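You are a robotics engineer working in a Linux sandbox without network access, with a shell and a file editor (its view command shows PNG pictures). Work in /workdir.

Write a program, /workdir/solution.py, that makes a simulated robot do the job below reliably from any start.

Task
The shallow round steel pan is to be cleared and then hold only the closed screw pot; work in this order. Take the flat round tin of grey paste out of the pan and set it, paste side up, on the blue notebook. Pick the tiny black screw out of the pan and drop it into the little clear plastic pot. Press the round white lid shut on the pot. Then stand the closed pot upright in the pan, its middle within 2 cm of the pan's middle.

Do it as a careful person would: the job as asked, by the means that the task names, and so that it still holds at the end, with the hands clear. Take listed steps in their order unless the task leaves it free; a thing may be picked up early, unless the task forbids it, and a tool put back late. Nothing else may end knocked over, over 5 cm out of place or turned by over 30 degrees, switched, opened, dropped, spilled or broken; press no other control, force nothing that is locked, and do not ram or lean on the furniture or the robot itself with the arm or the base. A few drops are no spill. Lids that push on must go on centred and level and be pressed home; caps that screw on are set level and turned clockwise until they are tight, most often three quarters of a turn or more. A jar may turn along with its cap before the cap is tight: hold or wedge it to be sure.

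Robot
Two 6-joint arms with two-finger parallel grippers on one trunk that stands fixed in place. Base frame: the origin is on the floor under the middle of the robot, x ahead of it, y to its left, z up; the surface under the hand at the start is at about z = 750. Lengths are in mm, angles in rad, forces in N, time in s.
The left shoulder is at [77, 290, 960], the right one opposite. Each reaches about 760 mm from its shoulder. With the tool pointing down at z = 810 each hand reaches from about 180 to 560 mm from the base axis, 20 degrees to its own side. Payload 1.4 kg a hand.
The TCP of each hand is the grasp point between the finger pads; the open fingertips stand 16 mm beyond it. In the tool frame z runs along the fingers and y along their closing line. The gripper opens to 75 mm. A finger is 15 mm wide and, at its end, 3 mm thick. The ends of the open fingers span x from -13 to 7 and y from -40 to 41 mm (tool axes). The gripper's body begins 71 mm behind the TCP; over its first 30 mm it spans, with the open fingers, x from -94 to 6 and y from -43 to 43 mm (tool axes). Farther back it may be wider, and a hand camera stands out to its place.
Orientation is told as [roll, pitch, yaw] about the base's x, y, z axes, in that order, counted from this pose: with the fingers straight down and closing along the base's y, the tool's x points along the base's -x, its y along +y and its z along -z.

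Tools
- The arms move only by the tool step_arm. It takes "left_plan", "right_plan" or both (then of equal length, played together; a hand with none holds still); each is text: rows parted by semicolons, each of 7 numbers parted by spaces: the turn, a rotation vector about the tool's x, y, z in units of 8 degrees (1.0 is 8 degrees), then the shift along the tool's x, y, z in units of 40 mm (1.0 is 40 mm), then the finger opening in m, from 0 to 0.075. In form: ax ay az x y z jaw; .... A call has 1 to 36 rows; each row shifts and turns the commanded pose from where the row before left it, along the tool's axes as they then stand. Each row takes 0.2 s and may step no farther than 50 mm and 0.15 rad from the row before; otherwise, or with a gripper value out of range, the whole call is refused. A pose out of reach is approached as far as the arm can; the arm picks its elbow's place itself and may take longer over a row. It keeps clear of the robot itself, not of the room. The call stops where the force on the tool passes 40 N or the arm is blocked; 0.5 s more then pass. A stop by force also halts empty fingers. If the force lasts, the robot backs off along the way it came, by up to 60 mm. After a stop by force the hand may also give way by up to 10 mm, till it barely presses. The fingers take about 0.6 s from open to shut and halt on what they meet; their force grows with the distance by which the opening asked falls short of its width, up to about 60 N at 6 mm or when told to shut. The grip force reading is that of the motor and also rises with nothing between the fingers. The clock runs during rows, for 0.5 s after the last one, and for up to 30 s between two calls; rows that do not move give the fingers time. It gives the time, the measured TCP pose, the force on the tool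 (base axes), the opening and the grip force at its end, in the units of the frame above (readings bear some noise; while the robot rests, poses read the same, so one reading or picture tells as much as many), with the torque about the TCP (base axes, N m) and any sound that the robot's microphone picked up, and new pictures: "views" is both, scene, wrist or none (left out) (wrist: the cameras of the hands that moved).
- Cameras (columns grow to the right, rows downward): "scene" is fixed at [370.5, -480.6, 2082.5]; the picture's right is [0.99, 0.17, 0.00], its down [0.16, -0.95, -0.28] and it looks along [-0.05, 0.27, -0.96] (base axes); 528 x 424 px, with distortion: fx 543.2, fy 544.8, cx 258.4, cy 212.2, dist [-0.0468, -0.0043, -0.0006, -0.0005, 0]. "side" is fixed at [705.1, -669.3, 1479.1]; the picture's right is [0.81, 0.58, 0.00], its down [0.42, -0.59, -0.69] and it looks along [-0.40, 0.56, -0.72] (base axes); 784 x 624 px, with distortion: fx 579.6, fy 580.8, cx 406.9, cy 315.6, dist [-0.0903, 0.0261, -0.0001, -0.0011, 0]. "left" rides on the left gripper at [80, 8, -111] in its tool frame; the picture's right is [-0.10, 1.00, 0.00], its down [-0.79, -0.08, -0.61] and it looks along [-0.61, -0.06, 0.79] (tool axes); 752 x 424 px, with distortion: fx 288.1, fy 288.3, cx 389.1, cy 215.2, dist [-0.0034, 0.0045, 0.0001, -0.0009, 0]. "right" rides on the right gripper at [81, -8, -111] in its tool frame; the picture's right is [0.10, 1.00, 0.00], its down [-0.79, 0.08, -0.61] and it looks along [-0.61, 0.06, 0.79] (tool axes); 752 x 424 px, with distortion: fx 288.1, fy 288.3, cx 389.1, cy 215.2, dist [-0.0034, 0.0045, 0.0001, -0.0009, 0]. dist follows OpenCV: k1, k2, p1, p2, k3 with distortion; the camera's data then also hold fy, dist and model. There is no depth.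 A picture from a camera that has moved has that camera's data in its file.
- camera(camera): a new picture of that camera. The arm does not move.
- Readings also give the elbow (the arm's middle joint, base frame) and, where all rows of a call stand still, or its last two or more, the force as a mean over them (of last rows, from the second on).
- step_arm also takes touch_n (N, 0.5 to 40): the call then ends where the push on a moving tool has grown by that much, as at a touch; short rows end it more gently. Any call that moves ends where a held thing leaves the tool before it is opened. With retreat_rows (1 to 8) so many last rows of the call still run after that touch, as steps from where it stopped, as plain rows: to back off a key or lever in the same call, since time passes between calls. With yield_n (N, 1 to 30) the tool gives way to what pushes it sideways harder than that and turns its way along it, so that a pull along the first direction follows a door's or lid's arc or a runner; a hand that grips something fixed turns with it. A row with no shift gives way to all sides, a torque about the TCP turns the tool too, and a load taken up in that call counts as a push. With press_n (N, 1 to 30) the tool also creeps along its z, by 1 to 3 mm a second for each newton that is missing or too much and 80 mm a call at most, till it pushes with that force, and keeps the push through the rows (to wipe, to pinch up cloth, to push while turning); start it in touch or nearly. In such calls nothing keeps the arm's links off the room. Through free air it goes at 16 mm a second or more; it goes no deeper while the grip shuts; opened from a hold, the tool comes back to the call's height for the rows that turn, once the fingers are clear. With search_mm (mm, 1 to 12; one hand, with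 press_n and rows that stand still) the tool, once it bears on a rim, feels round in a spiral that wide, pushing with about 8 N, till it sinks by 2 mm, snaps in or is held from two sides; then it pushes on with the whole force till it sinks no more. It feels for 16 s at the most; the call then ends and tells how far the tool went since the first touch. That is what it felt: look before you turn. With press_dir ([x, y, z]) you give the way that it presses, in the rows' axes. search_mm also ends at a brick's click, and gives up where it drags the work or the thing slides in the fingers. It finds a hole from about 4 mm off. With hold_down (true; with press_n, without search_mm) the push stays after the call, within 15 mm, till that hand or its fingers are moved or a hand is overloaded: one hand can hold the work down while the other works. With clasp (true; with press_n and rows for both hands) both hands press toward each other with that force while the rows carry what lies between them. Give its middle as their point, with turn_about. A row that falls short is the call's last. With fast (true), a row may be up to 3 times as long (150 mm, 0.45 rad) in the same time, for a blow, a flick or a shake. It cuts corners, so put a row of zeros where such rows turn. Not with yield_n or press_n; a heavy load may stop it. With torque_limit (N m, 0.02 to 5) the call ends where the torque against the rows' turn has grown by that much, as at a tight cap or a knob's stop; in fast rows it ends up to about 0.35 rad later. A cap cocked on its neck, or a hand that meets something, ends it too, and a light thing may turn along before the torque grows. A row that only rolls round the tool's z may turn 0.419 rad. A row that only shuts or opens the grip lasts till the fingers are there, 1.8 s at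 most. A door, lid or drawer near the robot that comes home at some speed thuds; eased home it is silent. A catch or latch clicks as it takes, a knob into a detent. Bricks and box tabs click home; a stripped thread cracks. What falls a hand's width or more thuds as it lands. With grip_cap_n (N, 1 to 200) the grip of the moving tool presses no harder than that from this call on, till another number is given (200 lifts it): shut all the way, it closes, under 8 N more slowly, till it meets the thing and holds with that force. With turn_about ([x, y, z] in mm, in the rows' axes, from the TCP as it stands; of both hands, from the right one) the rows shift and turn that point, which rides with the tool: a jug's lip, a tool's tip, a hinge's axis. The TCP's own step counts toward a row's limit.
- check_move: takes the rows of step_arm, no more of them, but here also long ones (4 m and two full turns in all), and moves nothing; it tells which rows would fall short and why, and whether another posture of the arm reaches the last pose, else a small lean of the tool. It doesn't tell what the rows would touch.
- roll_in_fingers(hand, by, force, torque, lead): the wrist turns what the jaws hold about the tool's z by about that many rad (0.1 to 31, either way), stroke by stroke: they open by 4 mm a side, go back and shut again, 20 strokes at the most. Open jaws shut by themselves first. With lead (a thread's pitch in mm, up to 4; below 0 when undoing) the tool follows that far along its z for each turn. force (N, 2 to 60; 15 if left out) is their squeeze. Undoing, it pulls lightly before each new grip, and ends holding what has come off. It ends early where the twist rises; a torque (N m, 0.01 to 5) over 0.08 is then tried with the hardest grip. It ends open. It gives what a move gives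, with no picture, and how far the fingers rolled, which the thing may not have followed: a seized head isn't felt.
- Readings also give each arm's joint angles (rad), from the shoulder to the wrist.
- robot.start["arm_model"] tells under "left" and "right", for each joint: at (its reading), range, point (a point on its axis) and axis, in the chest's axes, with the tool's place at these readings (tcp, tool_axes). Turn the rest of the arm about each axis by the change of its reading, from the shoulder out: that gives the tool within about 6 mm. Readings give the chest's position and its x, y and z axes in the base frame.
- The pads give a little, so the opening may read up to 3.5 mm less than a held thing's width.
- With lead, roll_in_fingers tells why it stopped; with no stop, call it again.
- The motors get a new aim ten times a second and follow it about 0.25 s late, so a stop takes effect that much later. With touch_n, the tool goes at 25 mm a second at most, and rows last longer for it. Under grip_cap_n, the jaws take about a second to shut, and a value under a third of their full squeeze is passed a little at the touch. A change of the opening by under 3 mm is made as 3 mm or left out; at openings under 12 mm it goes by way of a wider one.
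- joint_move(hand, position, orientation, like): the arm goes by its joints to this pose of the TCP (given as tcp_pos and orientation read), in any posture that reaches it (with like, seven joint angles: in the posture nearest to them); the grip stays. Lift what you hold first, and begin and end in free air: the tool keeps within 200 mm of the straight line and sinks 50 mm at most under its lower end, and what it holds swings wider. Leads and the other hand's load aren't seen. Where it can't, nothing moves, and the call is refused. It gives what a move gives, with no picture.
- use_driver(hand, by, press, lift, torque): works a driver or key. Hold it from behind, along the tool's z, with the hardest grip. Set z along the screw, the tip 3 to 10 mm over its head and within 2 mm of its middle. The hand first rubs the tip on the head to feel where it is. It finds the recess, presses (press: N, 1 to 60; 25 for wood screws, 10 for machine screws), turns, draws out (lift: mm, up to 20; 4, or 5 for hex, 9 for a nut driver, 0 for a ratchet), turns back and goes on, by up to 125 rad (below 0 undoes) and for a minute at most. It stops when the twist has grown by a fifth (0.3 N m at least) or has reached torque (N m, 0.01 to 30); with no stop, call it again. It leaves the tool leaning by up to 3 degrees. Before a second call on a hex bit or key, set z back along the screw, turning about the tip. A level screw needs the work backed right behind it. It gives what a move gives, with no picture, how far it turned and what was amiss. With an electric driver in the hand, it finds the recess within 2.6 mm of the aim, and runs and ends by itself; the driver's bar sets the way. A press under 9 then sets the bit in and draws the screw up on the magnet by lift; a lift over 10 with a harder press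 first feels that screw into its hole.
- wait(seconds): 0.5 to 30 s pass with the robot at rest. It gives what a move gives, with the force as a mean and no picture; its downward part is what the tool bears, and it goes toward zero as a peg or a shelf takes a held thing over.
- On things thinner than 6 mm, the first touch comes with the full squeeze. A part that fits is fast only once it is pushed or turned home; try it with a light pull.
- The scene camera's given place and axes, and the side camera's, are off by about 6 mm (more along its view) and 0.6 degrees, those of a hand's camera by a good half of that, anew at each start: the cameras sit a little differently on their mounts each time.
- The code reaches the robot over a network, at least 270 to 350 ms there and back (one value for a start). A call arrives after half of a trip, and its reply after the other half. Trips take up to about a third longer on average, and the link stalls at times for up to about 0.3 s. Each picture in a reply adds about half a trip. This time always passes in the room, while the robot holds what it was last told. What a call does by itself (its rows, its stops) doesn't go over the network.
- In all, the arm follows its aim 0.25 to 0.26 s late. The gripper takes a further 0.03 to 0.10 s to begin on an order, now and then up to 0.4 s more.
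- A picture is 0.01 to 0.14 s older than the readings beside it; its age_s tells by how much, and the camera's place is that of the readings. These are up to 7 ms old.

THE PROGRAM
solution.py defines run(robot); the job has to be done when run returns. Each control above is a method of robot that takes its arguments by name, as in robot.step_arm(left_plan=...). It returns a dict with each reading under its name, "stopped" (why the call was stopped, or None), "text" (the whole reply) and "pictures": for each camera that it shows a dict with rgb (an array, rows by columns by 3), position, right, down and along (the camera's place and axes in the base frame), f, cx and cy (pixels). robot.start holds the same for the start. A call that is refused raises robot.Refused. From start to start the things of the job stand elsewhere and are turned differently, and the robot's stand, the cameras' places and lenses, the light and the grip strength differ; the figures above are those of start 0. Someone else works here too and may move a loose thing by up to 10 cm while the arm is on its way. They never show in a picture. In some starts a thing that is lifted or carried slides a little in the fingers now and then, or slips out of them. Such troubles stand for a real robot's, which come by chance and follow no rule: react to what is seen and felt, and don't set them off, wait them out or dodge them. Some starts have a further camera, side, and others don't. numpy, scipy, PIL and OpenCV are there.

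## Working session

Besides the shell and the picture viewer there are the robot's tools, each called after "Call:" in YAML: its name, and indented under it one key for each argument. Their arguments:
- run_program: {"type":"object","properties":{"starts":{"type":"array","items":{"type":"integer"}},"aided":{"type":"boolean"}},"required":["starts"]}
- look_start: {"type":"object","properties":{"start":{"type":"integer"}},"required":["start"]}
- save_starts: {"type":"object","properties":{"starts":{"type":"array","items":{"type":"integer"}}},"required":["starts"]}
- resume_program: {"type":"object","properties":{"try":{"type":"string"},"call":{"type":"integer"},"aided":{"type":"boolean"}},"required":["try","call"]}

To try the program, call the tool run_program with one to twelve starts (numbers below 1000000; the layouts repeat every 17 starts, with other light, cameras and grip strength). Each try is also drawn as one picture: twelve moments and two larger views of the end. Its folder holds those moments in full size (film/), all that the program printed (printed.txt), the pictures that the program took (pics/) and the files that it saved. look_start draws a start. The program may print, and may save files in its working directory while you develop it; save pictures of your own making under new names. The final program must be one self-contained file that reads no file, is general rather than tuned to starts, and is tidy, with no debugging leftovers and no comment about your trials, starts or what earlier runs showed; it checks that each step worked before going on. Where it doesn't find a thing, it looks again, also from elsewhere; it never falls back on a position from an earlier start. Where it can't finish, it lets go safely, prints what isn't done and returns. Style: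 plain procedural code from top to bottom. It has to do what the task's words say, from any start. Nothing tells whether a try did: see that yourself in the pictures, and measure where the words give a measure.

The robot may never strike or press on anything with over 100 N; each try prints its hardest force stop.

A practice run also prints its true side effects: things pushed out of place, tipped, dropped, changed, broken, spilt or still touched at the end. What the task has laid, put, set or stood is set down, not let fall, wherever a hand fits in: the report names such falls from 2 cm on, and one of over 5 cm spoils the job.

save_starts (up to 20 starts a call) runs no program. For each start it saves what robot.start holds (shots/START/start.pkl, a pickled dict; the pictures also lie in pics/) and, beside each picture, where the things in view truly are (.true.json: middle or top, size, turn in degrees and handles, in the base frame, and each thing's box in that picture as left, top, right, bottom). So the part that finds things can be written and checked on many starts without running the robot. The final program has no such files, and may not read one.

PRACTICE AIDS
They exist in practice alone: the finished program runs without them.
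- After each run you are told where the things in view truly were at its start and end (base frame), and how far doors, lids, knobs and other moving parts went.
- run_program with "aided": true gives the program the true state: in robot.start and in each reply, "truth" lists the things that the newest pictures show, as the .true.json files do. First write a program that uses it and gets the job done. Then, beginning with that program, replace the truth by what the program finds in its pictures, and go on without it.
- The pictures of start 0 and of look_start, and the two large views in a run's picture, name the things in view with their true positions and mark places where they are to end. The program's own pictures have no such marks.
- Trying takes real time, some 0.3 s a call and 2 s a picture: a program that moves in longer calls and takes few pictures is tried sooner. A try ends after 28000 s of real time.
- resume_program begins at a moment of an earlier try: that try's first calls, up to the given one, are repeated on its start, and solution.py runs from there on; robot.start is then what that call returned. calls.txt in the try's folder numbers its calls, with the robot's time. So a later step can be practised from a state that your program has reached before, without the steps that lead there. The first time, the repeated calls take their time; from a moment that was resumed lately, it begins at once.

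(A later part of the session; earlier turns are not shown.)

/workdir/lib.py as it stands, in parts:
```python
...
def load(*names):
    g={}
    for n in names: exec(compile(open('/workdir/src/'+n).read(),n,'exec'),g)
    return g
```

View /workdir/runs/026_start185/film.png

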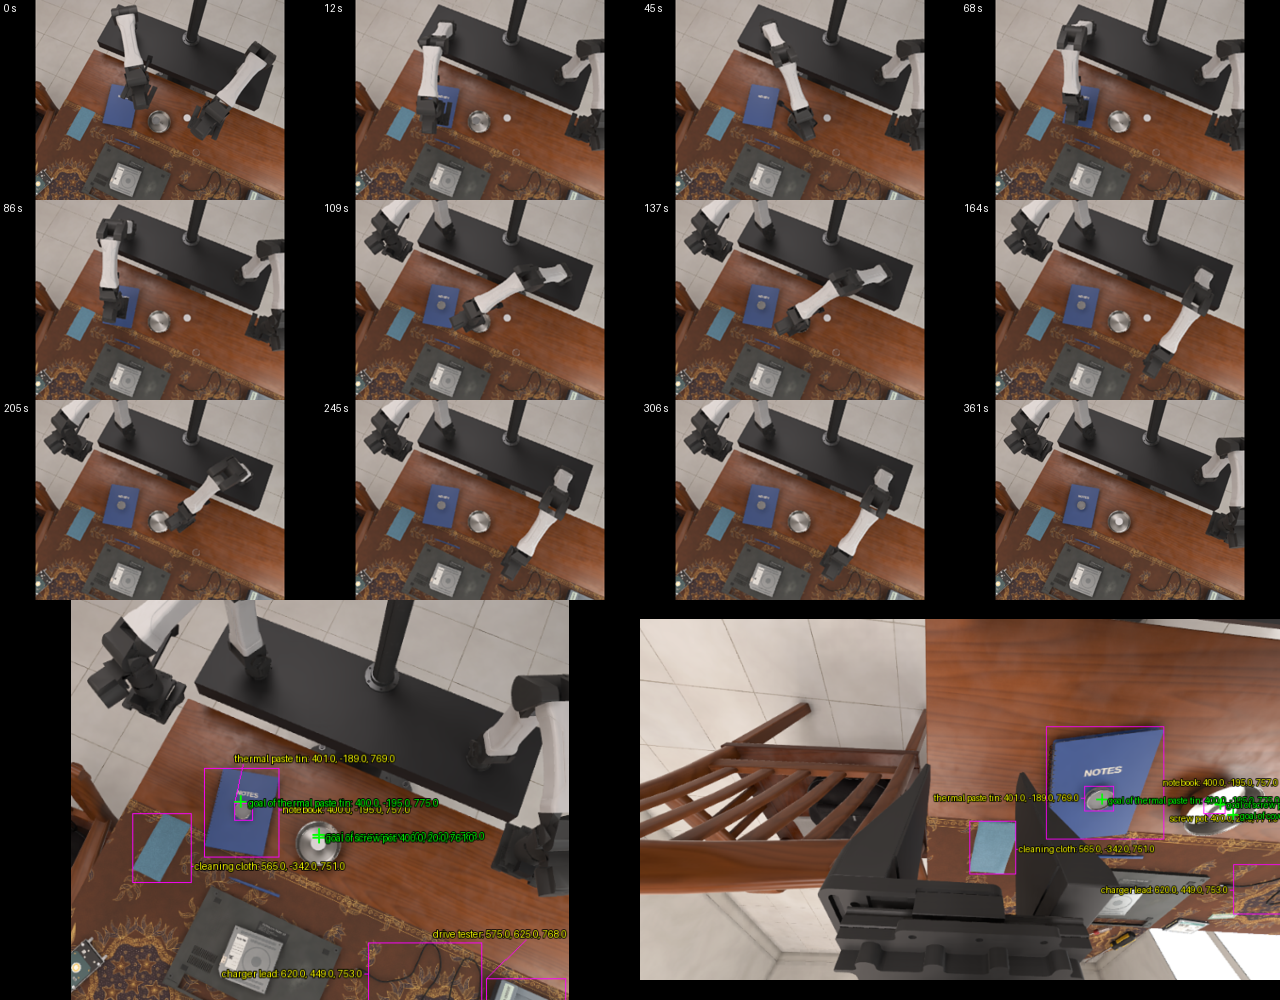

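```bash
cd /workdir && cat runs/026_start185/pics/170_left.json | head -c 700; echo; cat > an50.py <<'EOF'
import json,glob,cv2,numpy as np,os
pots={174:(529,238,450,20),175:(466,297,500,70),176:(481,178,500,20),177:(442,242,450,70),178:(480,240,500,20),179:(438,131,450,20),180:(323,194,400,-30),181:(437,193,450,20),182:(471,331,450,70),183:(468,189,400,70),184:(497,162,450,20),185:(464,245,400,20)}
def proj(j,p):
    A=np.array([j['right'],j['down'],j['along']]); l=A@(np.array(p,float)-j['position'])
    return np.array([j['f']*l[0]/l[2]+j['cx'],j['f']*l[1]/l[2]+j['cy']])
def foot(j):
    c=np.array(j['position']); d=0.79*np.array(j['along'])+0.61*-np.array(j['down'])*-1
    return c
def crop(f,j,p,h,txt):
    im=cv2.imread(f); u=proj(j,p); im=cv2.copyMakeBorder(im,300,300,300,300,0)
    x,y=(u+300).astype(int); c=cv2.resize(im[y-h:y+h,x-h:x+h],(250,250),interpolation=cv2.INTER_CUBIC)
    cv2.putText(c,txt,(3,14),0,0.45,(0,255,255),1); return c
tiles=[]
for s,(px,py,ax,ay) in pots.items():
    fs=sorted(f for f in glob.glob(f'runs/026_start{s}/pics/*.png') if 'left' in f or 'right' in f)
    js=[json.load(open(f[:-3]+'json')) if os.path.exists(f[:-3]+'json') else None for f in fs]
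    seq=[(f,j) for f,j in zip(fs,js) if j]
    def tcp(j):
        A=np.array([j['right'],j['down'],j['along']]).T
        return np.array(j['position'])+A@np.array([0,-4.5,137.])
    near=[np.hypot(*(tcp(j)[:2]-(px,py)))<52 and tcp(j)[2]<850 for f,j in seq]
    i=near.index(True)
    while near[i+1]: i+=1
    tiles.append(np.hstack([crop(*seq[i],(px,py,758),62,f'{s} '+os.path.basename(seq[i][0])),crop(*seq[-1],(ax,ay,770),135,f'{s} end')]))
os.makedirs('v',exist_ok=True)
cv2.imwrite('v/a50.png',np.vstack([np.hstack(tiles[k:k+3]) for k in range(0,12,3)]))
EOF
python3 an50.py
```

```text
{"position": [338.6, 80.6, 947.6], "right": [0.6713, 0.7411, -0.0115], "down": [0.5816, -0.5171, 0.6279], "along": [0.4593, -0.4282, -0.7783], "f": 288.1, "cx": 389.1, "cy": 215.2, "fy": 288.3, "dist": [-0.0034, 0.0045, 0.0001, -0.0009, 0], "model": "radial", "age_s": 0.033}
```

View /workdir/v/a50.png

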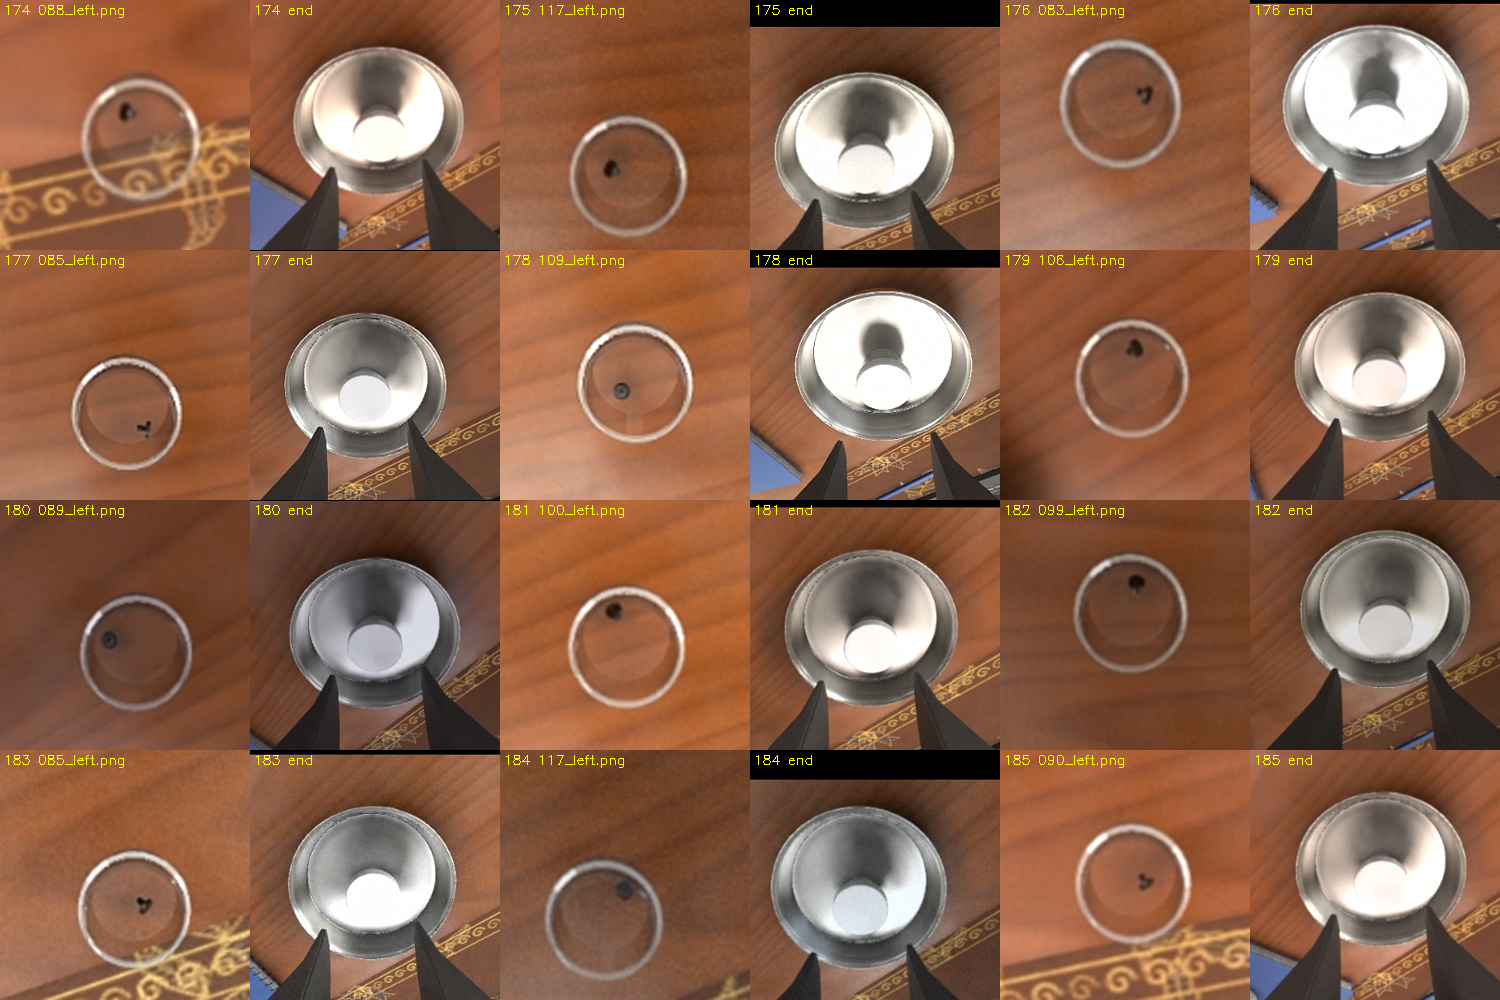

